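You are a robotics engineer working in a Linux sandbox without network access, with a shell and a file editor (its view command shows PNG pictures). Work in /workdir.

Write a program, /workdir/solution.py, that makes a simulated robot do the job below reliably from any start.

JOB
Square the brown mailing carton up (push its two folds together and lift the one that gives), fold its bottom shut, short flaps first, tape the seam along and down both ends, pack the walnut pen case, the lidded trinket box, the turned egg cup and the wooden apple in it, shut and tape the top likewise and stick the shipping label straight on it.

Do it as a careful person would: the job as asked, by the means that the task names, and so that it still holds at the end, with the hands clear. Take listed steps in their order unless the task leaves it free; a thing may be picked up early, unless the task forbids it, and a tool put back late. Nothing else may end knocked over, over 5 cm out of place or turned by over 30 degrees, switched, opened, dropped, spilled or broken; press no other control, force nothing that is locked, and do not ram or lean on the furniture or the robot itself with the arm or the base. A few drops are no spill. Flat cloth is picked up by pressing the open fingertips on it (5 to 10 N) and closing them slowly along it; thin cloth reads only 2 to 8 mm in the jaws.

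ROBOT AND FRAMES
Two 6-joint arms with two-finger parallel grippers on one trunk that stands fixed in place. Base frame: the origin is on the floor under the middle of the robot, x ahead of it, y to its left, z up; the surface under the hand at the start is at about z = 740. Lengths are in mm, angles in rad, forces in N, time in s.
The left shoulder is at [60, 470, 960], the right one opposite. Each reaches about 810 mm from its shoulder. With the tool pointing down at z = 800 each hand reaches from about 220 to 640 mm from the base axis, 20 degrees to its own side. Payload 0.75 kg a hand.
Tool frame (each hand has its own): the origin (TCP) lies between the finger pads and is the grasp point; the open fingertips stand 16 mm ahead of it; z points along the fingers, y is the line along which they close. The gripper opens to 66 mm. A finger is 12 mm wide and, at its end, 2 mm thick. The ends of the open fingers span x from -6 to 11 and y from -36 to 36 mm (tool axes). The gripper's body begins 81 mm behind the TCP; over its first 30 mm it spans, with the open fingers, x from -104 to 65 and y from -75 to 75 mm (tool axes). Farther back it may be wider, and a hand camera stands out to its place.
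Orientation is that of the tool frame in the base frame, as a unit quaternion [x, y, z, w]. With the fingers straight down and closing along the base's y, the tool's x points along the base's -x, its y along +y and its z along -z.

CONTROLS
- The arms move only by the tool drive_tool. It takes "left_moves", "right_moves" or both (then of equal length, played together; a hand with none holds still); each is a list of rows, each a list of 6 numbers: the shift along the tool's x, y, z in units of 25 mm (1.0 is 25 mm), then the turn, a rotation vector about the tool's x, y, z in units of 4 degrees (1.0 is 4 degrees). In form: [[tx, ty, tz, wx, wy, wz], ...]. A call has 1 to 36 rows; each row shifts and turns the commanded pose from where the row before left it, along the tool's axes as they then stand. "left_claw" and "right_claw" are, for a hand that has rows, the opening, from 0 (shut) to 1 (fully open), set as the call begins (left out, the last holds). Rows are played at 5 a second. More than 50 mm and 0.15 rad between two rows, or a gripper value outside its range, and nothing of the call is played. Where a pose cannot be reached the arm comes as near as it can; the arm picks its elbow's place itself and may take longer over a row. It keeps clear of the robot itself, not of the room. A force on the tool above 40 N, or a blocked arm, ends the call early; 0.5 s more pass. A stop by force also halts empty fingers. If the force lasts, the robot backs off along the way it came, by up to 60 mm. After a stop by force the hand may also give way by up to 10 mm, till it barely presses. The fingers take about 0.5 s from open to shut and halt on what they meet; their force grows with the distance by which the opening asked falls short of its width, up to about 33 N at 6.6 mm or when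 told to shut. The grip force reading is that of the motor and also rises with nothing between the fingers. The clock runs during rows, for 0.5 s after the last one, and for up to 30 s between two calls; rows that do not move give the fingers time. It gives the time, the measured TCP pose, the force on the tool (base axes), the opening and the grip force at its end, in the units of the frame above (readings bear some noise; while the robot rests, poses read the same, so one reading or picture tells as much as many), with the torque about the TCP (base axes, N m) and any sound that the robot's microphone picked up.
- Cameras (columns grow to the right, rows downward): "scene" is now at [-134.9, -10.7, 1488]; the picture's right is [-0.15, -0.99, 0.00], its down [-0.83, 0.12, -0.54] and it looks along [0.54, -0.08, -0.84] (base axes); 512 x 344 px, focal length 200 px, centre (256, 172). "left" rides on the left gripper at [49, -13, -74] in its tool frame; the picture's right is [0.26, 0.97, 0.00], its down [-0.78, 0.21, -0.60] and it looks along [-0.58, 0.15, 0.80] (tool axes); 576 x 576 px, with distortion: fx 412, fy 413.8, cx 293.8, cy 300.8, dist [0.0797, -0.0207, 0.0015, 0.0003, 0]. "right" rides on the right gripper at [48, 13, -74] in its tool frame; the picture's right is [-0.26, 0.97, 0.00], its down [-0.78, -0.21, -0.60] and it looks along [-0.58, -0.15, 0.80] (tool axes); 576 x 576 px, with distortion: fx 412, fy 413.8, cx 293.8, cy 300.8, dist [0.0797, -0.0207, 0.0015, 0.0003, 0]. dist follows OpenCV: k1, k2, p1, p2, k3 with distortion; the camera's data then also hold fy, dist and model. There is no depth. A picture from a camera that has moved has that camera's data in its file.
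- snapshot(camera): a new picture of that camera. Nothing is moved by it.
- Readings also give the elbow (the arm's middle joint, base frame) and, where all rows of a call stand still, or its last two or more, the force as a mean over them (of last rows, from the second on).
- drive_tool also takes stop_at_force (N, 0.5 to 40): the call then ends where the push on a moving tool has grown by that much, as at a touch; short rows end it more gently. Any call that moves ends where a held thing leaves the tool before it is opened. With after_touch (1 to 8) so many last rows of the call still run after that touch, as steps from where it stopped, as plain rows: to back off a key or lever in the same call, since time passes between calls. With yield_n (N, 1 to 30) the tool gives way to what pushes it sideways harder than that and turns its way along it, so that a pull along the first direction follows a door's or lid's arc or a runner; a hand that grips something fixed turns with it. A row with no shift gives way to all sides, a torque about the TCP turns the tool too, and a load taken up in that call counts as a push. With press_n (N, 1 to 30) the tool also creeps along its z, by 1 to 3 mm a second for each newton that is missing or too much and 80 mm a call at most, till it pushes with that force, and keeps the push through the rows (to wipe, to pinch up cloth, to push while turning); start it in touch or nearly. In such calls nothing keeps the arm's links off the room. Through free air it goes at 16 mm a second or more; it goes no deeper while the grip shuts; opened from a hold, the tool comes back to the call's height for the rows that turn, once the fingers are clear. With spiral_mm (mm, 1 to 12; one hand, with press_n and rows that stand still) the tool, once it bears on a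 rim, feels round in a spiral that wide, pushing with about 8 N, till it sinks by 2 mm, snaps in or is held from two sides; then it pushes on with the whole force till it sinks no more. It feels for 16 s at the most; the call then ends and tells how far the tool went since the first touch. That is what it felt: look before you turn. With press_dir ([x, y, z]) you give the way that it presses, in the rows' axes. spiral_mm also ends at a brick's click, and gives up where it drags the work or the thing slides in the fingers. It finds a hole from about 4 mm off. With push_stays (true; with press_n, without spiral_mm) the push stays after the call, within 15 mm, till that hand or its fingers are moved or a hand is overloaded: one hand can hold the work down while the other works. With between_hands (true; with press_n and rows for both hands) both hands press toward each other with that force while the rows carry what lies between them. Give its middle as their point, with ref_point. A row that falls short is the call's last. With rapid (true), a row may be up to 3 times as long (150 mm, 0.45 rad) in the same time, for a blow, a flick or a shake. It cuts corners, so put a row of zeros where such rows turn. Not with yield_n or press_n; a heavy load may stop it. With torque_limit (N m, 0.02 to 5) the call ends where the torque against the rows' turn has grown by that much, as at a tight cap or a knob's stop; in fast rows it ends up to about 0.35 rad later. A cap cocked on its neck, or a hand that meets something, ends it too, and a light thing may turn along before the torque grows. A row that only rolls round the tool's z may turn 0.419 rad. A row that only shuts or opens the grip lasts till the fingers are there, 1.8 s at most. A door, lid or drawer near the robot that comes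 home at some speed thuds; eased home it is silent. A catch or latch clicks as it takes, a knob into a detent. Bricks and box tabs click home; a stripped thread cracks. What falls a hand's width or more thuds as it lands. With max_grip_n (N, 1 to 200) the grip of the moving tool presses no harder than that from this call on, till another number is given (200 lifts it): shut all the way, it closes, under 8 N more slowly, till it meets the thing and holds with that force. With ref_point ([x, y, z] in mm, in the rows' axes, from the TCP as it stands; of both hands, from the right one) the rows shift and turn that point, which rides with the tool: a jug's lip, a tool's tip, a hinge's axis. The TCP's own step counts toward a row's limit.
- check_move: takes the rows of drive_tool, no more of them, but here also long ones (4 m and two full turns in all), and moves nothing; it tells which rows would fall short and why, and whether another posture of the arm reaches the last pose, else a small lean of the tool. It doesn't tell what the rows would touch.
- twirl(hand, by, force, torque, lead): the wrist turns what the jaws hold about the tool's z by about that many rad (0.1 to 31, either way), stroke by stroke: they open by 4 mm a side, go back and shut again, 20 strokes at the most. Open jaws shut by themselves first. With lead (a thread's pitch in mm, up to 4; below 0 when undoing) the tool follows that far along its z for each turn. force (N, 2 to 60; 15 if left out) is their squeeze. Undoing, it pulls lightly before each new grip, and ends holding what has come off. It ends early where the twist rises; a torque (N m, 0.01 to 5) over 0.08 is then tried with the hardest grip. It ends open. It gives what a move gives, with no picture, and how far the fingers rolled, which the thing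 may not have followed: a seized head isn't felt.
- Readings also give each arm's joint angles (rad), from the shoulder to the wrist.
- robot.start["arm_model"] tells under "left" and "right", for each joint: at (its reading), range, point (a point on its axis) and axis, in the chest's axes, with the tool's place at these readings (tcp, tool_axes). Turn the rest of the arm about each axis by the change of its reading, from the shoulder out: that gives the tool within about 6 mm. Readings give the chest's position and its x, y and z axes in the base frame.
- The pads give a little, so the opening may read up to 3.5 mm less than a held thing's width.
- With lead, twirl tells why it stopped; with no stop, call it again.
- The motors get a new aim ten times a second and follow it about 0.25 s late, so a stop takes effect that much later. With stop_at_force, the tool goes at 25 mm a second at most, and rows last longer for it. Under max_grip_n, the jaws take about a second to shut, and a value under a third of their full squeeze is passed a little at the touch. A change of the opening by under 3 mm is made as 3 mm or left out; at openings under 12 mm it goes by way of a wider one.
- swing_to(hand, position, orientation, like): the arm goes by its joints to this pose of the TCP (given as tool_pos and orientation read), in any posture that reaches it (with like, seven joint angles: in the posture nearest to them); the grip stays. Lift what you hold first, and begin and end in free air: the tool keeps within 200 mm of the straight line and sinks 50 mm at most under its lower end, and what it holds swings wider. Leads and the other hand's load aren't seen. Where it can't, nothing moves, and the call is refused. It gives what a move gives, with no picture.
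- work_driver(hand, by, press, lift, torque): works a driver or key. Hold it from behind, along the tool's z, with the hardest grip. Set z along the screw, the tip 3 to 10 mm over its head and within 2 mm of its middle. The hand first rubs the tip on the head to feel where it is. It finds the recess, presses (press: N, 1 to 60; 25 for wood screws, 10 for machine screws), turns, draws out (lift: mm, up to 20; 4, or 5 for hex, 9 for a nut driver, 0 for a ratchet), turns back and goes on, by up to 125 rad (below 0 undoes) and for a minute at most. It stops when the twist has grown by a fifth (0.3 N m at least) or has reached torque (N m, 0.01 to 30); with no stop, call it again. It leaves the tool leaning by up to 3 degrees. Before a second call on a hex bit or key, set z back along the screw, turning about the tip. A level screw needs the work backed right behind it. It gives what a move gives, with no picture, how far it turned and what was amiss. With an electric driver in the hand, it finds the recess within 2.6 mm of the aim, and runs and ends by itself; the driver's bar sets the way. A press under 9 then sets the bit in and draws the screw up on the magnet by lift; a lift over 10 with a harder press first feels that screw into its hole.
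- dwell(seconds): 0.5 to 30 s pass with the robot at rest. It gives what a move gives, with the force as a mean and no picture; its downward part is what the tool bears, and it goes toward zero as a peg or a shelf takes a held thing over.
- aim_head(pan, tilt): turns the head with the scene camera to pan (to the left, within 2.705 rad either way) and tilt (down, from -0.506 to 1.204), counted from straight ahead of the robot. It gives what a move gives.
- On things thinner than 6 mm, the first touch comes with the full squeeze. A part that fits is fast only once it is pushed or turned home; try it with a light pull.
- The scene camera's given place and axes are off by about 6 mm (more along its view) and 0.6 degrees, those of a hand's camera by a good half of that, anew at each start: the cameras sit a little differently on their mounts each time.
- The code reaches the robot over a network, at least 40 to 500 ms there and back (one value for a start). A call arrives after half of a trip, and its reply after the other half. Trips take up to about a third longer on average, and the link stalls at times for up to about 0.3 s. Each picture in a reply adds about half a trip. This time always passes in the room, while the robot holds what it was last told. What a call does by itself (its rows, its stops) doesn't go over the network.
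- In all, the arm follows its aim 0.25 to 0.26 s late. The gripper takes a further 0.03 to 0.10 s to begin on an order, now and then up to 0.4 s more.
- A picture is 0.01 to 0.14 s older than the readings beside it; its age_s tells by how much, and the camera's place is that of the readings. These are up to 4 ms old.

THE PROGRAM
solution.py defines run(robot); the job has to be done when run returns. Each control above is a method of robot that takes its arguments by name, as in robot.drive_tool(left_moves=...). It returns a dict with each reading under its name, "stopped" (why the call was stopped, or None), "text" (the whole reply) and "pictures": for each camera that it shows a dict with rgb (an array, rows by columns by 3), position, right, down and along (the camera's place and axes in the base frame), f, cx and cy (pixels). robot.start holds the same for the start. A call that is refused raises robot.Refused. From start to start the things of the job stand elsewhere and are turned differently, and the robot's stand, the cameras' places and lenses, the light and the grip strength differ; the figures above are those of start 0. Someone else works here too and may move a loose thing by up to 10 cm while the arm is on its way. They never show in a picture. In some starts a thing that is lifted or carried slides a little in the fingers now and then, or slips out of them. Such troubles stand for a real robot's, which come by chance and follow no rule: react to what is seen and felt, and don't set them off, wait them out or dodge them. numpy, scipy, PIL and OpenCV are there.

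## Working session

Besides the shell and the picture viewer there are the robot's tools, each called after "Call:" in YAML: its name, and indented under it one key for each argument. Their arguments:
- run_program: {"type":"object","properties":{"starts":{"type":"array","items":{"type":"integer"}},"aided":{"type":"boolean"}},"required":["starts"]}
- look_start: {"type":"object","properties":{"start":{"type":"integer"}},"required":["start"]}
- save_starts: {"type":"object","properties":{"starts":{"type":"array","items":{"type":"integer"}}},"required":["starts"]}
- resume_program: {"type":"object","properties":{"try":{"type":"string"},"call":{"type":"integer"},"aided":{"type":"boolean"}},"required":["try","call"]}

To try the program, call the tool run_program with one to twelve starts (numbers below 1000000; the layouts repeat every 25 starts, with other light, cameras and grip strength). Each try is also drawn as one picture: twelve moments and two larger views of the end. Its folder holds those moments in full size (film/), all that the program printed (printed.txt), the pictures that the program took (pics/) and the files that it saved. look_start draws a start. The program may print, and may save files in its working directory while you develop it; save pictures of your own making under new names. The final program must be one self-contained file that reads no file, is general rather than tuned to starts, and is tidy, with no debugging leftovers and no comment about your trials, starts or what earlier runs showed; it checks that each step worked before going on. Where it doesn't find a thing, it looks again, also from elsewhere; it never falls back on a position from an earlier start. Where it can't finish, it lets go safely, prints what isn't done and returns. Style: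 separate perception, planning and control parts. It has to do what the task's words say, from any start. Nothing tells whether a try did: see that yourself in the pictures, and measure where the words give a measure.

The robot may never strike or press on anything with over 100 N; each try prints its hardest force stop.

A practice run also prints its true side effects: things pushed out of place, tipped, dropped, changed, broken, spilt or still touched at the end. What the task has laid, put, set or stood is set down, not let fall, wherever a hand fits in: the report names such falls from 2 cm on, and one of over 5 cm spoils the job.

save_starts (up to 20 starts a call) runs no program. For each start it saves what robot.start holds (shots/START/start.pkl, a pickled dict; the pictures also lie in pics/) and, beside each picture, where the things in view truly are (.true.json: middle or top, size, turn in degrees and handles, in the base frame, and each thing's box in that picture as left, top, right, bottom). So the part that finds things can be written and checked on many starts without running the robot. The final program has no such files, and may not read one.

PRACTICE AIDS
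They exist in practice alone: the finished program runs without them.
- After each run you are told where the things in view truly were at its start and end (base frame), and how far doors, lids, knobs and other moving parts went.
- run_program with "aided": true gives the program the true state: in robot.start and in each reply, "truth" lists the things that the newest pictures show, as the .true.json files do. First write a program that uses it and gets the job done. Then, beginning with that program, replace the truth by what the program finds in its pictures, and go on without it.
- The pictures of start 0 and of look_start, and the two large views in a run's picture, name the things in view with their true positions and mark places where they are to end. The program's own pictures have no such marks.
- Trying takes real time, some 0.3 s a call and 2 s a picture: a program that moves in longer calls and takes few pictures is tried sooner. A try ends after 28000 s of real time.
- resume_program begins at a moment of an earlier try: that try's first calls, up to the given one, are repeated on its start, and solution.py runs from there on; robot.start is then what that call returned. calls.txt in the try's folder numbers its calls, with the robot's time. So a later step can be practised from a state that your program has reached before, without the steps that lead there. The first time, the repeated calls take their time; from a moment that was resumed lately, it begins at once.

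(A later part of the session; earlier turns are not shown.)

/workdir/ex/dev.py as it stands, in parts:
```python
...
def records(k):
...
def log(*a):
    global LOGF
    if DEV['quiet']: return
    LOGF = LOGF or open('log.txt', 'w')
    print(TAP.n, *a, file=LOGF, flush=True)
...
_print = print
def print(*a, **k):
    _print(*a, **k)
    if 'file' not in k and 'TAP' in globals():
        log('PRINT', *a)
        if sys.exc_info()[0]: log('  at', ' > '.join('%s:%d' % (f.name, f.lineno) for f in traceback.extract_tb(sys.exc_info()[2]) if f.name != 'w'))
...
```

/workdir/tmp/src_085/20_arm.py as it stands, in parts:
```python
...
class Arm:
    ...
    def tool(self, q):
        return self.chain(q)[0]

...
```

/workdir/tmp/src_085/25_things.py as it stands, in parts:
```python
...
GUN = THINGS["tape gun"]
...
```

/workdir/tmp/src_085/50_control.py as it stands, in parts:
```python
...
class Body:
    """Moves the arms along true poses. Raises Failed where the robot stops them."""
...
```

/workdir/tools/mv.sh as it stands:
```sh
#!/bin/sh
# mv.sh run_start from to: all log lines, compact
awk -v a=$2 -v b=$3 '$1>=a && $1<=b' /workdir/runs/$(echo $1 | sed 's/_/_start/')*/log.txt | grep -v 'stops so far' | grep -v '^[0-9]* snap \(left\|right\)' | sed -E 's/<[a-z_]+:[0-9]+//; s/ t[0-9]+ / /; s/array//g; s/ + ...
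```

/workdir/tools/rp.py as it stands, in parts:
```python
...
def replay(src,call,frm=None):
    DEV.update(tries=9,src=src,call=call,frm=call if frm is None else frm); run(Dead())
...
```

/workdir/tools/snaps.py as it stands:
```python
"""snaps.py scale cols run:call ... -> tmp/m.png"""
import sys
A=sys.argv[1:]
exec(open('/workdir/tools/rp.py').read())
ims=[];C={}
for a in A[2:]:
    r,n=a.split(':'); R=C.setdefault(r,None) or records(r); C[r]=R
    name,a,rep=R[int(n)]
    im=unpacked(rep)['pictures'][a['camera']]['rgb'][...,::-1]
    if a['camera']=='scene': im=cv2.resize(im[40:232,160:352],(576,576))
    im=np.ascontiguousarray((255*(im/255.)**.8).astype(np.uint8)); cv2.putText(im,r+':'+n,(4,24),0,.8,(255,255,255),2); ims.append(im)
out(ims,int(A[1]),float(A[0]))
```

View /workdir/tmp/m.png

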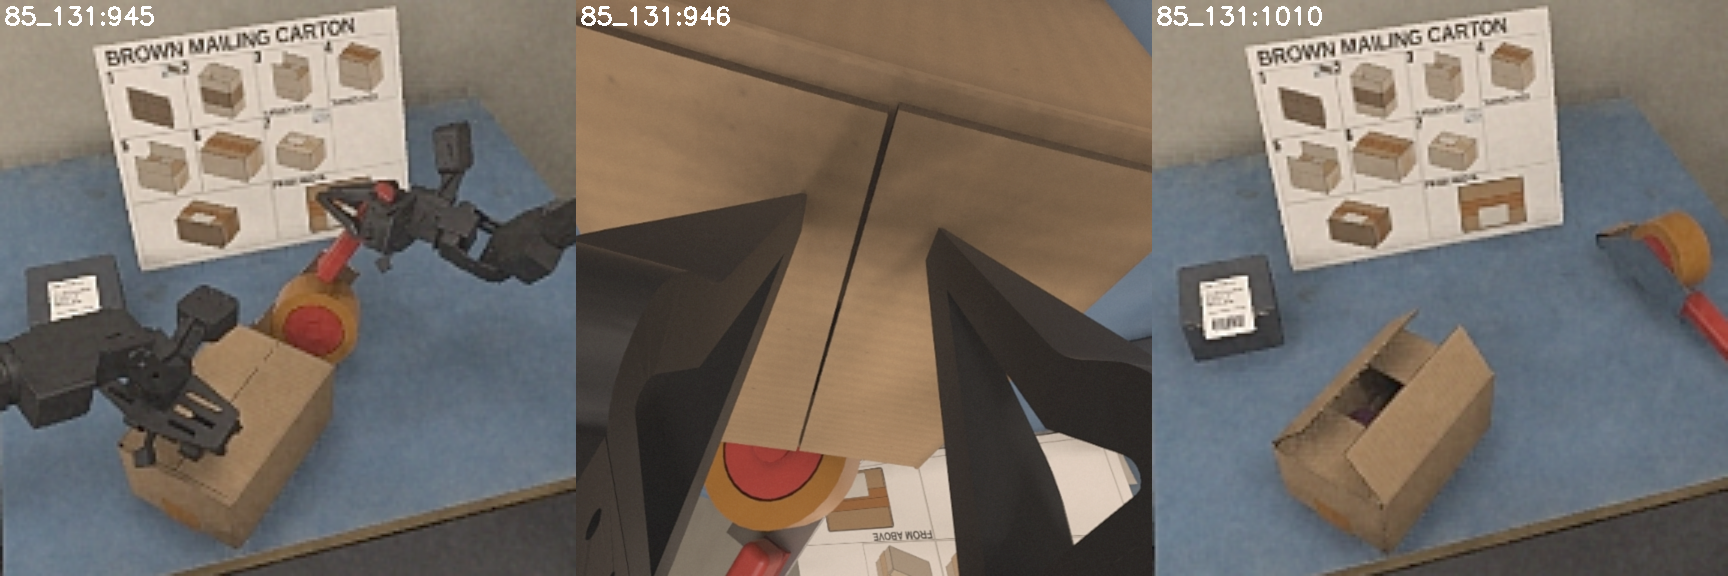

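```bash
cd /workdir && grep -c "HELD None" runs/0{78,79,82,83,84,85}_start*/log.txt | grep -v ":0" | sed 's/runs.//; s/.log.txt//' | tr '\n' ' '; echo; for r in $(grep -l "HELD None" runs/0{78,79,82,83,84,85}_start*/log.txt); do echo -n "$r: "; grep "HELD" $r | awk '{printf "%s%s ", $1, ($3=="None"?"N":"")}'; echo; done; sed -n '1,/^def gun_room/p' src/62_handling.py; cat tmp/a2.py; grep -n "GUN_GRIP *=" -B1 -A3 src/*.py
```

```text
078_start32:1 078_start42:1 078_start46:1 079_start51:1 079_start52:1 079_start56:1 079_start72:1 082_start82:3 082_start87:2 082_start88:1 082_start89:1 082_start92:1 082_start93:1 082_start94:1 082_start95:1 083_start100:1 083_start102:4 083_start110:1 083_start114:1 084_start107:1 084_start112:2 084_start113:1 084_start117:6 085_start127:1 085_start131:9 085_start142:1 085_start146:1 085_start147:1 
runs/078_start32/log.txt: 390 447N 867 923 929 
runs/078_start42/log.txt: 348 410 801 882N 
runs/078_start46/log.txt: 324 380N 818 874 878 
runs/079_start51/log.txt: 426 482N 881 935 938 
runs/079_start52/log.txt: 429 432 436N 505 562 566 1015 1072 1075 1229 1287 1292 
runs/079_start56/log.txt: 375 430 436 901 962 966 1130 1133 1140 1209 1212 1283 1287N 1357 1415 1419 
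runs/079_start72/log.txt: 78 82 570 630 634 1210 1269N 1275 1279 
runs/082_start82/log.txt: 392 448N 848 902N 984 1038N 
runs/082_start87/log.txt: 393 449N 904 969N 
runs/082_start88/log.txt: 483 537N 942 997 1001 
runs/082_start89/log.txt: 396 452N 
runs/082_start92/log.txt: 346 404 795 848N 
runs/082_start93/log.txt: 236 244 507 561N 1009 1064 1068 
runs/082_start94/log.txt: 142 146 454 514N 
runs/082_start95/log.txt: 348 380N 387 392 472 528 531 928 994 1154 1213 
runs/083_start100/log.txt: 394 452N 842 898 
runs/083_start102/log.txt: 475 529 940N 948 951 954N 1100 1103 1107N 1183 1236N 
runs/083_start110/log.txt: 505 563 566 949 954 961N 1038 1096 1100 1240 1243 1247 1323 1386 1390 
runs/083_start114/log.txt: 429 486N 876 931 
runs/084_start107/log.txt: 485 542N 936 988 992 
runs/084_start112/log.txt: 493 549N 928 983N 
runs/084_start113/log.txt: 444 515N 918 977 1124 1190 1194 
runs/084_start117/log.txt: 557 565 575N 578N 588N 591N 598N 602N 608 
runs/085_start127/log.txt: 511 567 941 944 950 955 1029 1033N 1109 1163 
runs/085_start131/log.txt: 495 552 946N 953N 956N 966N 969N 979N 982N 989N 994N 
runs/085_start142/log.txt: 364 420 423 818 821 824N 901 957 
runs/085_start146/log.txt: 420 479 862 916N 
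runs/085_start147/log.txt: 67 71 517 574 578 736 740N 1017 1070 1076 
# ======================================================================================
# The job: handling the loose things
# ======================================================================================


def grip_on(cell, hand, name, grip):
    """Shuts a hand, which has the pose grip on a thing, and checks by the fingers' gap that it has it."""
    cell.body.claw(0, hand)
    if not -7 < hand.gap - THINGS[name].width < 6:
        raise Failed(f"the fingers missed the {name}")
    hand.held = (name, grip.inverse())
    del cell.things[name]


def let_go(cell, hand, gap, pose):
    """Opens a hand, which leaves the thing that it held at pose."""
    name = hand.held[0]
    if hand.gap < THINGS[name].width - 12:
        raise Failed(f"the {name} has slipped out")
    cell.body.claw(gap, hand)
    hand.held = None
    cell.things[name] = pose


def item_ways(cell, name, goals, tilts, rise=20, without=()):
    carton = cell.carton
    if carton.flaps[0, 0] < -45 * DEG:    # spread flaps give way
        carton = carton.folded(1.2 * SPREAD)
    return cell.planner([name, *without]).moving(THINGS[name], cell.things[name], goals,
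                                                 cell.carton_blocks(carton), tilts, rise)


def move_item(cell, name, goals, tilts, rise=20):
    """Sets an item at the best of goals(), which gives (cost, pose) pairs, and returns its pose
    there. None if no hand can do that."""
    body, ready = cell.body, cell.approach(name, lambda: item_ways(cell, name, goals(), tilts, rise))
    if not ready:
        return None
    hand, (take, put) = ready
    cell.close_in(hand, name, take[1], 45)
    grip_on(cell, hand, name, take.detail.inverse() @ take[1])
    body.move({hand: take[2]}, 80)
    put_down(cell, put)
    return put.detail


def put_down(cell, way):
    body, hand = cell.body, cell.begin(way)
    body.move({hand: way[1]}, 80)
    body.settle(hand)
    body.move({hand: way[2].shifted(0.5 * Z)}, 30)
    let_go(cell, hand, way.gap, way.detail)
    body.move({hand: way[3]}, 80)


def rake(cell, name):
    """Swings an item that is too far to be gripped nearer. False if that can't be done."""
    body, others = cell.body, {each: pose for each, pose in cell.things.items() if each in ITEMS and each != name}
    ready = cell.approach(name, lambda: cell.planner(ITEMS).raking(THINGS[name], cell.things[name], cell.carton_blocks(),
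                                                                   blocks_of(others)))
    if not ready:
        return False
    hand, (way,) = ready
    body.move({hand: way[1]}, 50)
    body.settle(hand)
    body.trace({hand: way[2:-1]}, 14, (6, 8))
    cell.things[name] = way.detail[-1]
    body.move({hand: way[-1]}, 60, pushes={hand: 0 * Z})
    return True


def take_gun(cell):
    """Lifts the tape gun with the right hand."""
    body, hand = cell.body, cell.right
    _, (way,) = cell.approach("tape gun", lambda: [cell.planner(["tape gun"]).taking_gun(cell.things["tape gun"])])
    cell.close_in(hand, "tape gun", way[1], 45)
    grip_on(cell, hand, "tape gun", GUN_GRIP)
    hand.load = GUN_WEIGHT
    body.move({hand: way[2:]}, 60)


def lay_gun(cell, pose):
    body, hand = cell.body, cell.right
    for look in (True, True, False):
        way = cell.planner().taking_gun(pose, hand.held[1].inverse())
        cell.go(hand, hand.arm.joints(way[-1], way.start))
        body.settle(hand)
        if not (look and cell.has_slid(hand, 8)):
            break
    body.move({hand: way[-2:2:-1]}, 60)
    hand.load = 0.4 * GUN_WEIGHT
    body.move({hand: way[1].toward(way[2], 0.4)}, 40)
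    hand.load = 0
    body.press({hand: 0 * Z}, 2)
    let_go(cell, hand, way.gap, pose)
    body.move({hand: way[0]})


def release(cell, hand):
    """Frees a hand from whatever it was doing: it sets down what it holds, opens and draws back.
    Only the label, which can't be put back, is kept."""
    body = cell.body
    hand.point = np.zeros(3)
    if hand in cell.parked():
        return
    body.press({hand: 0 * Z}, 2)
    if hand.held and hand.gap < THINGS[hand.held[0]].width - 12:
        name, held = hand.held
        cell.things[name] = on_table(*(hand.pose @ held).p[:2], (hand.pose @ held).yaw)
        hand.held, hand.load = None, 0
        cell.fallen |= {name} & set(ITEMS)
    if not hand.held:
        body.claw(max(hand.gap, 24) if hand.gap > 0.5 else 0, hand)
    if not hand.held or hand.held[0] == "peeled label":
        body.move({hand: hand.retreat(60, 25)}, 60)
    elif hand.held[0] == "tape gun":
        cell.has_slid(hand, 8)
        lay_gun(cell, cell.gun_place)
    else:
        name, held = hand.held
        spots = spots_for(cell, name, now=hand.aim @ held)
        way = cell.planner().putting(hand.arm, THINGS[name], held.inverse(), spots, cell.carton_blocks())
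        if not way:
            raise Failed(f"there is no place to set the {name} down")
        put_down(cell, way)


def gun_room(cell):
import os,sys; src=sys.argv[1]; os.environ['OLD']=src
exec(open('/workdir/tools/rp.py').read())
a,b=int(sys.argv[2]),int(sys.argv[3])
replay(src,a,a)
c=JOB.cell; h=c.right; held=h.held[1]
R=records(src); C=c.carton.pose.inverse()
for n in range(a-3,b):
    rep=R[n][2]
    if isinstance(rep,str) or 'right_tool_pos' not in rep: continue
    c.body.take(rep); G=h.pose@held
    T=[t for t in rep.get('truth') or [] if 'gun' in t['name']]
    if T:
        t=T[0]; ce=TAP.W(t['centre']); ha=TAP.W(t['handles'][0])
        _print(n,R[n][0][:5],'true centre in gun frame',G.inverse()(ce),'handle',G.inverse()(ha),t['tilt'],'| rise %.0f'%(np.arctan2(*( (C.R@-G.R[:,0])*[-1,1,1])[[2,0]])/DEG),'roller',C(G(ROLLER)),'roll low %.0f'%(G(ROLL)[2]-54-740),rep.get('heard'), 'F',h.force)
src/44_poses.py-131-
src/44_poses.py:132:GUN_GRIP = tip_at(np.array([-40, -17, 13]), axes(-Z, X))     # the tool in the gun's frame
src/44_poses.py-133-
src/44_poses.py-134-
src/44_poses.py-135-def gun_lift(pose, grip, lean, swing, pull):
```

```bash
cd /workdir && cat > tmp/g131.py <<'E'
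import os; os.environ['OLD']='85_131'
exec(open('/workdir/tools/rp.py').read())
R=records('85_131')
for n in [931,936,937,938,939,940,941,942,943,944,946,987,990,995,996,997,998,999,1000,1001,1002,1010]:
    rep=R[n][2]
    if isinstance(rep,str): continue
    T=[t for t in rep.get('truth') or [] if 'gun' in t['name']]
    _print(n,R[n][0],{k:v for k,v in T[0].items() if k not in('name','box','boxes','pictures')} if T else None,rep.get('right_finger_gap'),rep.get('heard'))
E
python3 tmp/g131.py | cut -c1-260; python3 tools/snaps.py 0.8 4 85_131:988 85_131:989 85_131:993 85_131:994
```

```text
931 snapshot {'centre': [435.0, -527.0, 769.0], 'size': [307.0, 125.0, 58.0], 'yaw': 10.0, 'tilt': 0, 'foot_top_z': [740.0, 798.0], 'handles': [[346.0, -560.0, 769.0]]} None None
936 drive_tool {'centre': [435.0, -527.0, 769.0], 'size': [307.0, 125.0, 58.0], 'yaw': 10.0, 'tilt': 0, 'foot_top_z': [740.0, 798.0], 'handles': [[346.0, -560.0, 769.0]]} 50.1 None
937 drive_tool {'centre': [435.0, -527.0, 769.0], 'size': [307.0, 125.0, 58.0], 'yaw': 9.0, 'tilt': 0, 'foot_top_z': [740.0, 799.0], 'handles': [[346.0, -559.0, 769.0]]} 23.1 None
938 drive_tool {'centre': [447.0, -565.0, 882.0], 'size': [307.0, 125.0, 58.0], 'yaw': -1.0, 'tilt': 62, 'foot_top_z': [766.0, 998.0], 'handles': [[353.0, -572.0, 899.0]]} 21.8 None
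939 drive_tool {'centre': [498.0, -223.0, 851.0], 'size': [307.0, 125.0, 58.0], 'yaw': 88.0, 'tilt': 77, 'foot_top_z': [684.0, 1017.0], 'handles': [[505.0, -259.0, 938.0]]} 27.7 None
940 drive_tool {'centre': [498.0, -223.0, 851.0], 'size': [307.0, 125.0, 58.0], 'yaw': 89.0, 'tilt': 77, 'foot_top_z': [684.0, 1017.0], 'handles': [[505.0, -260.0, 938.0]]} 27.7 None
941 drive_tool {'centre': [498.0, -223.0, 851.0], 'size': [307.0, 125.0, 58.0], 'yaw': 89.0, 'tilt': 77, 'foot_top_z': [684.0, 1017.0], 'handles': [[505.0, -260.0, 938.0]]} 27.7 None
942 drive_tool {'centre': [498.0, -223.0, 851.0], 'size': [307.0, 125.0, 58.0], 'yaw': 89.0, 'tilt': 77, 'foot_top_z': [684.0, 1017.0], 'handles': [[505.0, -260.0, 938.0]]} 27.7 None
943 drive_tool {'centre': [498.0, -223.0, 851.0], 'size': [307.0, 125.0, 58.0], 'yaw': 89.0, 'tilt': 77, 'foot_top_z': [684.0, 1017.0], 'handles': [[505.0, -260.0, 938.0]]} 27.7 None
944 snapshot {'centre': [498.0, -223.0, 851.0], 'size': [307.0, 125.0, 58.0], 'yaw': 89.0, 'tilt': 77, 'foot_top_z': [684.0, 1017.0], 'handles': [[505.0, -260.0, 938.0]]} None None
946 snapshot {'centre': [498.0, -223.0, 851.0], 'size': [307.0, 125.0, 58.0], 'yaw': 89.0, 'tilt': 77, 'foot_top_z': [684.0, 1017.0], 'handles': [[505.0, -259.0, 938.0]]} None None
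987 drive_tool {'centre': [516.0, -252.0, 818.0], 'size': [307.0, 125.0, 58.0], 'yaw': 111.0, 'tilt': 39, 'foot_top_z': [694.0, 941.0], 'handles': [[559.0, -318.0, 871.0]]} 25.6 None
990 drive_tool {'centre': [516.0, -617.0, 861.0], 'size': [307.0, 125.0, 58.0], 'yaw': 5.0, 'tilt': 140, 'foot_top_z': [743.0, 979.0], 'handles': [[427.0, -609.0, 892.0]]} 22.8 None
995 drive_tool {'centre': [532.0, -546.0, 835.0], 'size': [307.0, 125.0, 58.0], 'yaw': 13.0, 'tilt': 103, 'foot_top_z': [735.0, 935.0], 'handles': [[439.0, -563.0, 839.0]]} 22.8 None
996 drive_tool {'centre': [523.0, -531.0, 822.0], 'size': [307.0, 125.0, 58.0], 'yaw': 13.0, 'tilt': 93, 'foot_top_z': [738.0, 907.0], 'handles': [[430.0, -551.0, 818.0]]} 22.8 None
997 drive_tool {'centre': [523.0, -531.0, 822.0], 'size': [307.0, 125.0, 58.0], 'yaw': 13.0, 'tilt': 92, 'foot_top_z': [738.0, 907.0], 'handles': [[430.0, -551.0, 818.0]]} 22.8 None
998 drive_tool {'centre': [522.0, -524.0, 786.0], 'size': [307.0, 125.0, 58.0], 'yaw': 14.0, 'tilt': 90, 'foot_top_z': [706.0, 865.0], 'handles': [[434.0, -545.0, 758.0]]} 49.7 None
999 drive_tool {'centre': [522.0, -524.0, 786.0], 'size': [307.0, 125.0, 58.0], 'yaw': 14.0, 'tilt': 90, 'foot_top_z': [706.0, 865.0], 'handles': [[434.0, -545.0, 758.0]]} 49.7 None
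1000 drive_tool {'centre': [522.0, -524.0, 786.0], 'size': [307.0, 125.0, 58.0], 'yaw': 14.0, 'tilt': 90, 'foot_top_z': [706.0, 865.0], 'handles': [[434.0, -545.0, 758.0]]} 49.7 None
1001 swing_to {'centre': [522.0, -524.0, 786.0], 'size': [307.0, 125.0, 58.0], 'yaw': 14.0, 'tilt': 90, 'foot_top_z': [706.0, 865.0], 'handles': [[434.0, -545.0, 758.0]]} 49.7 None
1002 drive_tool None 49.7 None
1010 snapshot None None None
```

View /workdir/tmp/m.png

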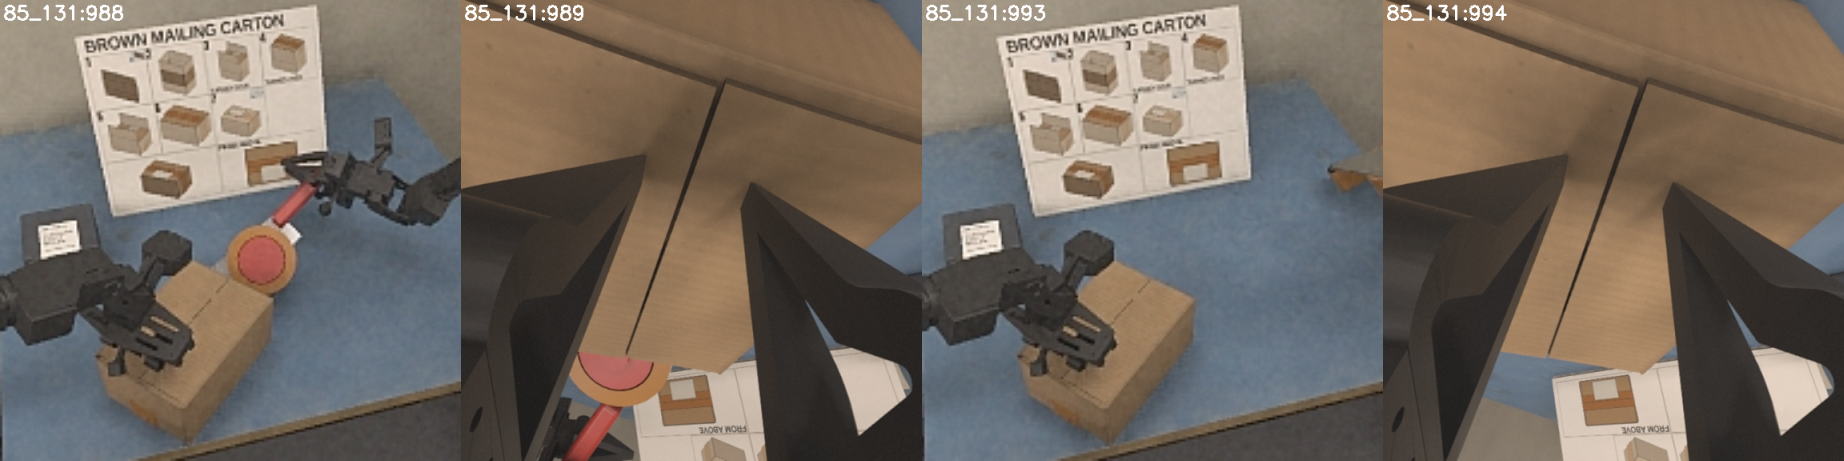

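```bash
cd /workdir && sed -n '130,175p' src/44_poses.py; grep -n "def taking_gun" -A34 src/46_planner.py; grep -n "def taping" -A30 src/46_planner.py; grep -n "    def way" -A14 src/46_planner.py; sed -n '/^class Way/,/^def ball_gap/p' src/42_routes.py
```

```text
GUN_GRIP = tip_at(np.array([-40, -17, 13]), axes(-Z, X))     # the tool in the gun's frame


def gun_lift(pose, grip, lean, swing, pull):
    """The tool's poses that come to the lying gun, leaning sideways by lean, and lift it. So that it
    doesn't twist in the fingers, it is first rolled up on edge on its nose, and meanwhile swung to the
    right and pulled nearer. Backward, they lay it down, and the table rights a gun that droops."""
    tip, nose = grip(FINGERTIP * Z), Pose([150, -62, 0])
    droop = max(np.arctan2(grip.R[0, 2], -grip.R[2, 2]), 0)
    level = grip.turned(droop * Y, tip)
    on_edge = np.interp(-tip[0], [45, 110], [58, 76])
    first, leant = (pose @ level.turned(angle * DEG * X, tip) for angle in (1.4 * lean, lean))
    poses = [first.backed(110), leant]
    for pitch, roll, share in ((0, lean, 0), (4, lean + 10, 0.1), (11, 0.62 * on_edge, 0.55), (14, on_edge, 1)):
        gun = (pose @ Pose(-share * pull * X).turned(-share * swing * DEG * Z, ROLL) @ nose
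               @ Pose(R=ry(pitch * DEG) @ rx(roll * DEG) @ ry(share * droop)) @ nose.inverse())
        poses.append(gun.shifted((TABLE - gun(GUN.skin)[:, 2].min()) * Z) @ level.toward(grip, share))
    return poses + [poses[-1].shifted(40 * Z)]


def roller_pose(carton, x, z, rise):
    """The gun's pose with its roller at (x, 0, z) of the carton, its handle rise above the carton's -x."""
    R = carton.pose.R @ ry(rise * DEG) @ axes(-Y, X)
    return Pose(carton.pose([x, 0, z]) - R @ ROLLER, R)


def near_wall_rise(lowest, z):
    """The handle's rise with the roller at z, such that the hand is no lower than at the tape's end."""
    return max(lowest - 0.37 * (z - 2), 12)


def label_grip(side, sign):
    """The tool in the label's frame: its tips on the end that hangs over the feeder, coming from that side."""
    return tip_at(np.array([-30 - abs(side) / 15, 0, 0]), rz(side * DEG) @ axes(X, sign * Y))


def label_pinch(pose, grip):
    """That grip on the label on its feeder, with the tool tilted up from the table."""
    return pose @ grip.turned(28 * DEG * Y, grip([3.8, 0, FINGERTIP])).shifted(FEEDER_TOP * Z)


def label_descent(pose, grip):
    """The tool's poses that bring the label's far end down first, then the rest, to pose."""
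    length = 50 - grip([3.8, 0, FINGERTIP])[0]
202:    def taking_gun(self, pose, grip=GUN_GRIP):
203-        """The way that lifts the gun. If it can be, the wrist is bent backward, as it is for taping;
204-        the forearm only rolls that far if the tool leans a little."""
205-        choices = sorted((0.12 * abs(swing - 20) + 0.6 * abs(lean - 5) + 0.1 * abs(pull), lean, swing, pull) for lean, swing, pull
206-                         in itertools.product((0, 5, 8, 11, 14, 18), (-40, -10, 10, 20, 30, 40, 55, 75, 100, 130), (0, 50, -60)))
207-
208-        def options():
209-            return ((cost, gun_lift(pose, grip, *choice), None) for cost, *choice in choices)
210-
211-        way = best_way(self.right, options(), 50, Room(self.blocks), enough=14, backward=True)
212-        return way if way and way.room > 5 else self.way("take the tape gun", [self.right], options(), 50, enough=14)
213-
214-    def taping(self, carton, grip=GUN_GRIP):
215-        """The gun's way over the carton. Its detail is the handle's rise on the far wall and on the near
216-        one, and the grip to reckon with: a twist of the gun may be left as it is, wholly or in part.
217-        The more squarely the handle points at a wall, the harder the fingers can press the roller on."""
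218-        out, options = END + ROLLER_RADIUS, []
219-        for far, near, share in itertools.product((160, 148, 138), (12, 18, 24, 29, 33, 37), (0, 0.3, 0.6)):
220-            R = grip.toward(GUN_GRIP, share).R
221-            reckoned = Pose(ROLLER - R @ grip.inverse()(ROLLER), R)
222-            stages = [(out + 15, 8, 110), (out, 2, far), (out, 25, far), (out, 50, 120), (90, 76, 92), (85, 64, 68), (-26, 64, 68),
223-                      (-90, 64, 58), (-out, 43, near_wall_rise(near, 43)), (-out, 2, near), (-out, 2, 62), (-out - 50, 14, 62)]
224-            if roller_pose(carton, *stages[1])(ROLL)[2] > TABLE + ROLL_RADIUS:
225-                cost = 1.2 * (near - 12) + 0.5 * (160 - far) + 2 * reckoned.apart(grip)[1] / DEG + share
226-                options.append((cost, [roller_pose(carton, *stage) @ reckoned for stage in stages], (far, near, reckoned)))
227-        return self.way("tape the seam", [self.right], sorted(options, key=lambda option: option[0]), GUN.width,
228-                        carried=GUN.blocks_at(grip.inverse()), enough=12)
229-
230-    def peeling(self, pose, carton):
231-        """The way that takes the label off its feeder so that it can be stuck on. Its detail is the grip."""
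232-        plans = []
233-        for arm, sign, side in itertools.product((self.left, self.right), SIGNS, range(-75, 76, 15)):
234-            grip = label_grip(side, sign)
235-            pinch = label_pinch(pose, grip)
236-            takes = [(0.2 * (70 - back) + 0.15 * abs(side), [pinch.backed(back), pinch, pinch.shifted(pose.R @ [-8, 0, 20]),
214:    def taping(self, carton, grip=GUN_GRIP):
215-        """The gun's way over the carton. Its detail is the handle's rise on the far wall and on the near
216-        one, and the grip to reckon with: a twist of the gun may be left as it is, wholly or in part.
217-        The more squarely the handle points at a wall, the harder the fingers can press the roller on."""
218-        out, options = END + ROLLER_RADIUS, []
219-        for far, near, share in itertools.product((160, 148, 138), (12, 18, 24, 29, 33, 37), (0, 0.3, 0.6)):
220-            R = grip.toward(GUN_GRIP, share).R
221-            reckoned = Pose(ROLLER - R @ grip.inverse()(ROLLER), R)
222-            stages = [(out + 15, 8, 110), (out, 2, far), (out, 25, far), (out, 50, 120), (90, 76, 92), (85, 64, 68), (-26, 64, 68),
223-                      (-90, 64, 58), (-out, 43, near_wall_rise(near, 43)), (-out, 2, near), (-out, 2, 62), (-out - 50, 14, 62)]
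224-            if roller_pose(carton, *stages[1])(ROLL)[2] > TABLE + ROLL_RADIUS:
225-                cost = 1.2 * (near - 12) + 0.5 * (160 - far) + 2 * reckoned.apart(grip)[1] / DEG + share
226-                options.append((cost, [roller_pose(carton, *stage) @ reckoned for stage in stages], (far, near, reckoned)))
227-        return self.way("tape the seam", [self.right], sorted(options, key=lambda option: option[0]), GUN.width,
228-                        carried=GUN.blocks_at(grip.inverse()), enough=12)
229-
230-    def peeling(self, pose, carton):
231-        """The way that takes the label off its feeder so that it can be stuck on. Its detail is the grip."""
232-        plans = []
233-        for arm, sign, side in itertools.product((self.left, self.right), SIGNS, range(-75, 76, 15)):
234-            grip = label_grip(side, sign)
235-            pinch = label_pinch(pose, grip)
236-            takes = [(0.2 * (70 - back) + 0.15 * abs(side), [pinch.backed(back), pinch, pinch.shifted(pose.R @ [-8, 0, 20]),
237-                                                             pinch.shifted(100 * Z).backed(back - 20)], grip) for back in (70, 40)]
238-            take = best_way(arm, takes, 30, Room(self.blocks + carton.blocks()), enough=15)
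239-            for merit, lay, _ in self.stickings(arm, grip, carton)[:1] if take else ():
240-                plans.append((merit + take.merit - 2 * np.abs(take.start - lay.start).max(), take))
241-        if not plans:
242-            raise Failed("there is no room or reach to move the label")
243-        return max(plans, key=lambda plan: plan[0])[1]
244-
21:    def way(self, what, arms, options, gap, parts=(), carried=(), enough=25.0):
22-        """The best of options (cost, poses, detail) for one of the arms, clear of parts too."""
23-        room, options = Room(self.blocks + list(parts)), list(options)
24-        ways = [best_way(arm, options, gap, room, carried, enough) for arm in arms]
25-        if not any(ways):
26-            raise Failed(f"there is no room or reach to {what}")
27-        return max(filter(None, ways), key=lambda way: min(way.room, enough) - way.cost)
28-
29-    def viewing(self, arms, target, distance, directions, parts):
30-        """A pose, if there is one, from which a hand's camera sees target, in one of the directions from it."""
31-        ways = []
32-        for arm in arms:
33-            options = [(k, [looking(arm, target + distance * unit(direction), target, up, 22 * DEG)], None)
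34-                       for k, direction in enumerate(directions) for up in (Z, X, -X, Y, -Y)
35-                       if abs(unit(direction) @ up) < 0.95]
class Way:
    """Poses that an arm's tool is to pass with the fingers gap apart. start holds the joint
    angles for the first one; the wrist is bent backward only if need be, or if that is asked for.
    room is the least distance (mm) on the way from an obstacle, from the end of the arm's reach,
    or between the gripper's body and the table."""

    def __init__(self, arm, poses, gap, balls, room, cost=0.0, detail=None, backward=False):
        self.arm, self.poses, self.gap, self.cost, self.detail = arm, poses, gap, cost, detail
        self.start, self.room, self.balls, chosen = None, -1000.0, [], None
        first = arm.joints(poses[0])
        for penalty in () if first is None else (0,) if backward else (0, 12):
            path = [other_wrist(first) if penalty or backward else first]
            while len(path) < len(poses) and path[-1] is not None:
                path.append(arm.joints(poses[len(path)], path[-1]))
            if path[-1] is None:
                return
            if len(path) < 2 or np.abs(np.diff(path, axis=0)).max() < 1.3:
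                spare = min(200 * min(min(arm.spare(q), abs(q[4]) - 0.15) for q in path), 60)
                if min(spare, 25) - penalty > min(self.room, 25):
                    chosen, self.start, self.room = path, path[0], spare
            if self.room > 13:
                break
        if self.room > 0:
            self.balls = [arm_balls(arm, q, balls) for q in chosen]
            body = np.concatenate([each[FINGERS:FINGERS + len(BODY_BALLS)] for each in self.balls])
            self.room = min(self.room, room.clearance(np.concatenate(self.balls)),
                            np.min(body[:, 2] - body[:, 3]) - TABLE)

    def __getitem__(self, index):
        return self.poses[index]

    @property
    def merit(self):
        """A measure by which to compare ways; those with the wrist bent backward lose a little."""
        return min(self.room, 15) - self.cost - 4 * (self.start[4] < 0)


def best_way(arm, options, gap, room, carried=(), enough=25.0, backward=False):
    """Of options (cost, poses, detail), the way with the most room for its cost, or None."""
    best, top, balls = None, -np.inf, hand_balls(gap, carried)
    for cost, poses, detail in options:
        if enough - cost > top:
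            way = Way(arm, poses, gap, balls, room, cost, detail, backward)
            if way.room > 0 and min(way.room, enough) - cost > top:
                best, top = way, min(way.room, enough) - cost
    return best
```

```bash
cd /workdir && grep -h "HELD" runs/085_start142/log.txt runs/085_start127/log.txt | cut -c1-110; W=165 tools/mv.sh 085_148 900 914 | grep -v "SIGHT" ; echo; W=165 tools/mv.sh 085_127 294 303 | grep -v SIGHT; echo;  W=165 tools/mv.sh 085_127 1016 1030 | grep -v SIGHT
```

```text
364 HELD (array([-0.4,  0. ,  1.5]), array([ 0. , -3.7,  0. ])) 0.5s
420 HELD (array([-0.6,  0. , -1.6]), array([0. , 4.1, 0. ])) 8.9s
423 HELD (array([3.3, 0. , 1.2]), array([ 0., -1.,  0.])) 8.8s
818 HELD (array([-0.1,  0. , 17.6]), array([0. , 2.7, 0. ])) 0.5s
821 HELD (array([0.7, 0. , 0.2]), array([0. , 0.2, 0. ])) 0.6s
824 HELD None 8.2s
901 HELD (array([-1.7,  0. ,  1.3]), array([ 0. , -5.1,  0. ])) 0.5s
957 HELD (array([-0.5,  0. ,  0.5]), array([0. , 2.5, 0. ])) 8.3s
511 HELD (array([ 2.6,  0. , -0.6]), array([ 0., -5.,  0.])) 8.3s
567 HELD (array([-1.2,  0. , -2.2]), array([ 0. , -1.1,  0. ])) 7.7s
941 HELD (array([ 74.3,   0. , -36.4]), array([ 0. , 25.1,  0. ])) 8.5s
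944 HELD (array([ 0.3,  0. , -0.1]), array([0., 0., 0.])) 0.5s
950 HELD (array([-51.4,   0. , 137. ]), array([  0. , -76.5,   0. ])) 8.5s
955 HELD (array([-6.1,  0. , -1.4]), array([ 0. , -2.3,  0. ])) 8.4s
1029 HELD (array([ 78.4,   0. , -14.2]), array([0. , 4.5, 0. ])) 8.6s
1033 HELD None 8.2s
1109 HELD (array([3.3, 0. , 8.2]), array([ 0., -3.,  0.])) 0.5s
1163 HELD (array([ 2.4,  0. , -0.3]), array([0. , 1.7, 0. ])) 8.1s
900 snap scene 
901 begin:2154| l [514 78 830] lag [0 -1 2] F [0 0 0] gap 29
902 settle:2065| l [514 76 830] lag [1 0 2] F [-2 2 3] gap 29
904 begin:2154| l [525 75 831] lag [1 0 2] F [-3 2 2] gap 29
905 settle:2065| l [526 76 831] lag [0 -0 1] F [1 -1 -2] gap 29
906 settle:2065| l [527 75 835] lag [-0 0 -1] F [0 0 -2] gap 29
907 settle:2065| l [528 78 832] lag [-1 -2 1] F [0 0 1] gap 29
908 settle:2065| l [527 75 833] lag [-0 0 0] F [0 0 -2] gap 29
909 arrive:2071| l [563 20 813] lag [0 -0 3] F [-3 3 1] gap 29
910 settle:2065| l [565 18 816] lag [-0 0 0] F [1 1 -2] gap 29
911 claw:2077| l [560 14 816] lag [4 5 0] F [0 -2 -1] gap 8
912 take_label:3032| l [554 22 817] lag [2 -3 20] F [9 -6 -6] gap 7
913 STOP stopped in row 8 (left hand): the arm was blocked (hand on something outside); the commanded pose is now the measured one
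913 take_label:3033| l [536 40 818] lag [0 0 0] F [-8 8 3] gap 5
913 PRINT Trouble with the step 'take the label': a move was stopped (stopped in row 8 (left hand): the arm was blocked (hand on something outside); the commanded po
913 at attempt:3201 > <lambda>:3118 > take_label:3033 > move:2016 > follow:1980
913 PRINT failed at call 913

294 open_out:2607| l [372 -10 768] lag [0 0 -0] F [-2 4 1] gap 0| r [367 -392 771] lag [-1 -0 0] F [1 -1 2] gap 65
295 settle:2065| r [367 -393 771] lag [-1 0 -0] F [2 1 -2] gap 65
296 settle:2065| r [366 -393 771] lag [0 0 -0] F [1 0 -3] gap 65
297 settle:2065| l [371 -10 766] lag [1 -0 1] F [2 -2 0] gap 0
298 settle:2065| l [373 -9 767] lag [-0 -1 0] F [-3 3 2] gap 0
299 open_out:2609| l [374 -10 757] lag [-1 -0 -2] F [-2 3 1] gap 0| r [367 -393 758] lag [-0 -0 0] F [0 0 7] gap 65
300 open_out:2612| l [373 -15 755] lag [-1 -0 -0] F [-3 4 2] gap 0| r [368 -392 758] lag [-1 3 -1] F [-9 -5 13] gap 64
301 settle:2065| r [368 -392 758] lag [-1 4 -1] F [-10 -7 18] gap 64
302 settle:2065| r [368 -392 758] lag [-1 3 -1] F [-8 -10 21] gap 64
303 settle:2065| r [368 -392 758] lag [-1 3 -1] F [-7 -13 24] gap 64
303 PRINT Trouble with the step 'square the carton up': a hand is held up.
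303 at attempt:3201 > square_up:3162 > open_out:2615 > settle:2054
303 PRINT failed at call 303

1016 begin:2154| r [416 -576 873] lag [-0 0 0] F [-1 0 0] gap 49
1018 begin:2154| r [412 -575 874] lag [1 1 0] F [3 -2 -1] gap 49
1019 close_in:2287| r [411 -551 812] lag [0 -0 0] F [0 0 1] gap 49
1020 GONE False
1021 arrive:2071| r [411 -543 768] lag [0 0 0] F [0 0 1] gap 49
1022 claw:2077| r [411 -544 768] lag [0 0 0] F [-1 0 4] gap 22
1023 take_gun:2402| r [409 -561 878] lag [1 0 2] F [2 0 -6] gap 21
1023 WAY tape the seam room 17 cost 36 right
1024 begin:2154| r [554 -274 975] lag [-14 23 -12] F [6 -5 8] gap 22
1025 settle:2065| r [552 -270 977] lag [-12 19 -14] F [8 -7 14] gap 22
1026 settle:2065| r [552 -270 977] lag [-11 19 -15] F [11 -9 21] gap 22
1026 PRINT Trouble with the step 'tape the top': a hand is held up.
1026 at attempt:3201 > <lambda>:3117 > tape:3175 > __init__:2853 > begin:2155 > settle:2054
1026 PRINT failed at call 1026
1027 release:2429| r [551 -269 978] lag [-11 19 -15] F [11 -8 22] gap 22
1028 snap scene btf=90 bw=90 ftf=90 ltf=90 lw=90
1029 HELD (([78, 0 , -14]), ([0 , 4, 0])) 8s
1030 lay_gun:2409| r [316 -539 895] lag [1 -2 0] F [1 -1 -2] gap 21
```

```bash
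cd /workdir && cat > tmp/sl.py <<'E'
import glob,re,os
n=0
for d in sorted(glob.glob('runs/07[89]_start*')+glob.glob('runs/08[2-9]_start*')):
    L=open(d+'/log.txt').read().split('\n'); o=[]; k=0
    for i,l in enumerate(L):
        if re.match(r'\d+ t\d+ take_gun',l):
            seg=L[i:i+16]
            if not any('WAY tape the seam' in s for s in seg): continue
            k+=1; n+=1
            h=next((s for s in seg if 'HELD' in s),'')
            st=next((s for s in seg if 'STOP' in s or 'Trouble' in s),'')
            v=[float(x) for x in re.findall(r'-?\d+\.\d*',h.split('HELD')[-1])][:6]
            if 'None' in h or st or (len(v)>=6 and (max(abs(v[0]),abs(v[2]))>9 or abs(v[4])>12)):
                o.append('#%d %s %s %s'%(k,l.split()[1],'None' if 'None' in h else [round(v[j]) for j in (0,2,4)] if len(v)>=6 else '',st[-45:]))
    if o: print(os.path.basename(d),k,' | '.join(o))
print(n,'carries')
E
python3 tmp/sl.py; cat > tmp/route.py <<'E'
import os,sys; src=sys.argv[1]; os.environ['OLD']=src
exec(open('/workdir/tools/rp.py').read())
a=int(sys.argv[2])
P=[]
_f=Body.follow
def follow(s,paths,*k,**kw):
    for h,p in paths.items():
        if h.held and h.held[0]=='tape gun': P.append((TAP.n,[h.arm.tool(q)@h.held[1] for q in p]))
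    return _f(s,paths,*k,**kw)
Body.follow=follow
replay(src,a,a-3)
for n,G in P[-2:]:
    _print(n,len(G),[(int(g(GUN.skin)[:,2].min()-740),int(np.degrees(np.arcsin(-g.R[2,0])))) for g in G])
E
python3 tmp/route.py 85_127 1025 | tail -2
```

```text
079_start52 4 #1 t653 [4, 15, 3] ottom': the tape gun has slid in the fingers. | #2 t774 [0, 6, -13] 
079_start56 6 #3 t1929 [6, 10, 5] e top': the tape gun has slid in the fingers. | #4 t2063 [6, 10, 6] e top': the tape gun has slid in the fingers. | #5 t2182 [77, -12, 8] h the step 'tape the top': a hand is held up.
079_start72 2 #1 t932 [-4, 7, -13] 
083_start100 2 #2 t1278 [-3, 8, -12] 
083_start102 4 #2 t1429 None  | #3 t1670 [8, 14, 2] e top': the tape gun has slid in the fingers.
083_start110 5 #2 t1456 [-2, 10, -14] ); the commanded pose is now the measured one | #4 t1929 [-6, 16, -22] e top': the tape gun has slid in the fingers.
084_start116 2 #1 t611 [-3, 8, -13] 
085_start127 4 #2 t1612 [74, -36, 25] e top': the tape gun has slid in the fingers. | #3 t1783 [78, -14, 4] h the step 'tape the top': a hand is held up.
085_start131 2 #2 t1622 None 
085_start142 3 #2 t1270 [0, 18, 3] e top': the tape gun has slid in the fingers.
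150 carries
1024 1 [(37, 70)]
1025 1 [(37, 70)]
```

```bash
cd /workdir && sed -i 's/P\[-2:\]/[p for p in P if len(p[1])>3][-2:]/' tmp/route.py && python3 tmp/route.py 85_127 1025 | tail -2 | cut -c1-600; cat > tmp/g2.py <<'E'
import os,sys; src=sys.argv[1]; os.environ['OLD']=src
exec(open('/workdir/tools/rp.py').read())
R=records(src)
for n in range(int(sys.argv[2]),int(sys.argv[3])):
    rep=R[n][2]
    if isinstance(rep,str) or R[n][0]=='snapshot': continue
    T=[t for t in rep.get('truth') or [] if 'gun' in t['name']]
    _print(n,R[n][0][:5],{k:v for k,v in T[0].items() if k in('centre','yaw','tilt','handles')} if T else None,rep.get('right_finger_gap'),rep.get('right_finger_force'),rep.get('heard'))
E
python3 tmp/g2.py 85_127 1021 1025;python3 tmp/g2.py 85_127 1101 1105; python3 tmp/g2.py 85_131 937 940; python3 tmp/g2.py 79_56 1200 1208; W=150 tools/mv.sh 085_127 941 962 | grep -v "settle\|snap"
```

```text
1022 21 [(0, 0), (0, 1), (0, 2), (0, 3), (0, 4), (0, 6), (0, 7), (0, 8), (0, 9), (0, 11), (0, 11), (0, 11), (0, 11), (0, 12), (0, 12), (0, 13), (0, 13), (4, 13), (16, 13), (28, 13), (40, 13)]
1023 22 [(52, 13), (78, 13), (109, 13), (108, 16), (105, 18), (101, 22), (96, 26), (90, 31), (84, 37), (78, 42), (72, 48), (66, 53), (61, 59), (55, 65), (51, 71), (47, 77), (46, 83), (45, 87), (41, 83), (38, 77), (37, 72), (37, 70)]
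1021 drive {'centre': [454.0, -525.0, 769.0], 'yaw': 2.0, 'tilt': 0, 'handles': [[361.0, -546.0, 769.0]]} 49.8 0.1 None
1022 drive {'centre': [454.0, -526.0, 772.0], 'yaw': 2.0, 'tilt': 4, 'handles': [[361.0, -548.0, 769.0]]} 22.9 27.8 None
1023 drive {'centre': [457.0, -568.0, 879.0], 'yaw': -13.0, 'tilt': 60, 'handles': [[364.0, -557.0, 893.0]]} 21.8 28.0 None
1024 drive {'centre': [524.0, -257.0, 860.0], 'yaw': 134.0, 'tilt': 89, 'handles': [[541.0, -274.0, 952.0]]} 22.3 27.8 None
1101 drive {'centre': [435.0, -524.0, 769.0], 'yaw': 1.0, 'tilt': 0, 'handles': [[342.0, -543.0, 769.0]]} 49.8 0.1 None
1102 drive {'centre': [435.0, -525.0, 773.0], 'yaw': 1.0, 'tilt': 6, 'handles': [[342.0, -545.0, 770.0]]} 22.5 27.8 None
1103 drive {'centre': [439.0, -561.0, 875.0], 'yaw': -16.0, 'tilt': 60, 'handles': [[346.0, -545.0, 887.0]]} 21.6 27.8 None
1104 drive {'centre': [542.0, -248.0, 909.0], 'yaw': 124.0, 'tilt': 93, 'handles': [[550.0, -263.0, 1003.0]]} 21.6 27.9 None
937 drive {'centre': [435.0, -527.0, 769.0], 'yaw': 9.0, 'tilt': 0, 'handles': [[346.0, -559.0, 769.0]]} 23.1 20.1 None
938 drive {'centre': [447.0, -565.0, 882.0], 'yaw': -1.0, 'tilt': 62, 'handles': [[353.0, -572.0, 899.0]]} 21.8 17.1 None
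939 drive {'centre': [498.0, -223.0, 851.0], 'yaw': 88.0, 'tilt': 77, 'handles': [[505.0, -259.0, 938.0]]} 27.7 20.0 None
1200 drive {'centre': [429.0, -531.0, 769.0], 'yaw': 12.0, 'tilt': 0, 'handles': [[341.0, -566.0, 769.0]]} 49.7 0.0 None
1202 drive {'centre': [429.0, -531.0, 769.0], 'yaw': 12.0, 'tilt': 0, 'handles': [[341.0, -566.0, 769.0]]} 49.7 0.2 None
1203 drive {'centre': [429.0, -531.0, 769.0], 'yaw': 12.0, 'tilt': 0, 'handles': [[341.0, -567.0, 769.0]]} 23.2 20.3 None
1204 drive {'centre': [440.0, -561.0, 875.0], 'yaw': -8.0, 'tilt': 53, 'handles': [[346.0, -558.0, 885.0]]} 22.7 20.4 None
1205 drive {'centre': [565.0, -225.0, 912.0], 'yaw': 155.0, 'tilt': 84, 'handles': [[585.0, -229.0, 1005.0]]} 21.9 19.2 None
1206 drive {'centre': [567.0, -226.0, 911.0], 'yaw': 156.0, 'tilt': 84, 'handles': [[588.0, -230.0, 1004.0]]} 21.9 20.3 None
941 HELD (([74, 0 , -36]), ([0 , 25, 0])) 8s
941 PRINT Trouble with the step 'tape the top': the tape gun has slid in the fingers.
941 at attempt:3201 > <lambda>:3117 > tape:3175 > __init__:2858
941 PRINT failed at call 941
942 release:2429| r [537 -249 962] lag [2 -0 0] F [4 0 -2] gap 21
944 HELD (([0, 0 , -0]), ([0, 0, 0])) 0s
944 WAY take the tape gun room 25 cost 0 right
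945 lay_gun:2409| r [624 -606 930] lag [0 -1 6] F [0 1 -6] gap 21
947 lay_gun:2409| r [323 -561 896] lag [-1 -0 1] F [0 0 -4] gap 21
950 HELD (([-51, 0 , 137]), ([0 , -76, 0])) 8s
950 WAY take the tape gun room 33 cost 1 right
951 lay_gun:2409| r [311 -759 923] lag [-0 -0 0] F [0 5 -4] gap 21
955 HELD (([-6, 0 , -1]), ([0 , -2, 0])) 8s
955 WAY take the tape gun room 37 cost 1 right
956 lay_gun:2409| r [319 -766 922] lag [-0 -1 -0] F [-2 4 -3] gap 21
959 lay_gun:2413| r [321 -546 831] lag [-2 2 -3] F [2 -2 -2] gap 21
960 lay_gun:2415| r [313 -539 777] lag [-0 2 -2] F [-1 0 7] gap 21
961 lay_gun:2417| r [313 -539 776] lag [-0 2 -1] F [-1 -2 6] gap 21
962 claw:2077| r [312 -537 774] lag [0 0 0] F [-1 0 1] gap 49
```

```bash
cd /workdir && grep "SIGHT label\|WAY.*label\|t[0-9]* claw.*take_label" runs/085_start148/log.txt | tail -8 | cut -c1-170; for d in runs/08[2-5]_start*; do grep "t[0-9]* claw.*take_label" $d/log.txt | sed -E 's/.*gap ([-0-9.]+).*/\1/' | tr '\n' ' '; done; echo; python3 tools/snaps.py 0.8 3 85_148:903 85_148:$(grep "snap left\|SIGHT label left" runs/085_start148/log.txt | awk '$1>914{print $1; exit}')
```

```text
175 SIGHT label None True [587.2   8.5] 7 err [-0.6  1.9] 0.4 age 0 0.0s
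900 SIGHT label None True [593.7   9.4] 7 err [4.8 2.8] 0.1 age 0 0.0s
903 SIGHT label left True [604.4   8.2] 7 err [15.6  1.7] -0.3 age 0 0.0s
911 t1542 claw:2077<take_label:3031 | l [560.6  14.3 816.5] lag [4.1 5.1 0.8] F [ 0 -2 -1] push [0. 0. 0.] gap 8.1
924 SIGHT label None True [565.7  26.7] -4 err [-0.5  1.8] 0.1 age 0 0.2s
926 SIGHT label left True [564.5  25.3] -4 err [-1.6  0.4] -0.4 age 0 0.0s
934 t1580 claw:2077<take_label:3031 | l [527.   42.5 827.5] lag [-1.9 -0.1 -8.5] F [ 2 -1 -1] push [0. 0. 0.] gap 0.3
961 WAY press the label down room 58 cost 0 right
0.3 0.4 0.2 0.2 0.2 0.0 0.0 0.3 0.0 0.3 0.1 0.4 0.0 0.0 0.3 0.0 0.2 0.0 0.3 0.4 0.0 0.0 0.0 0.2 0.2 0.3 0.0 0.4 0.0 0.0 0.1 0.2 0.4 0.1 0.0 0.0 0.0 0.1 8.1 0.3 
```

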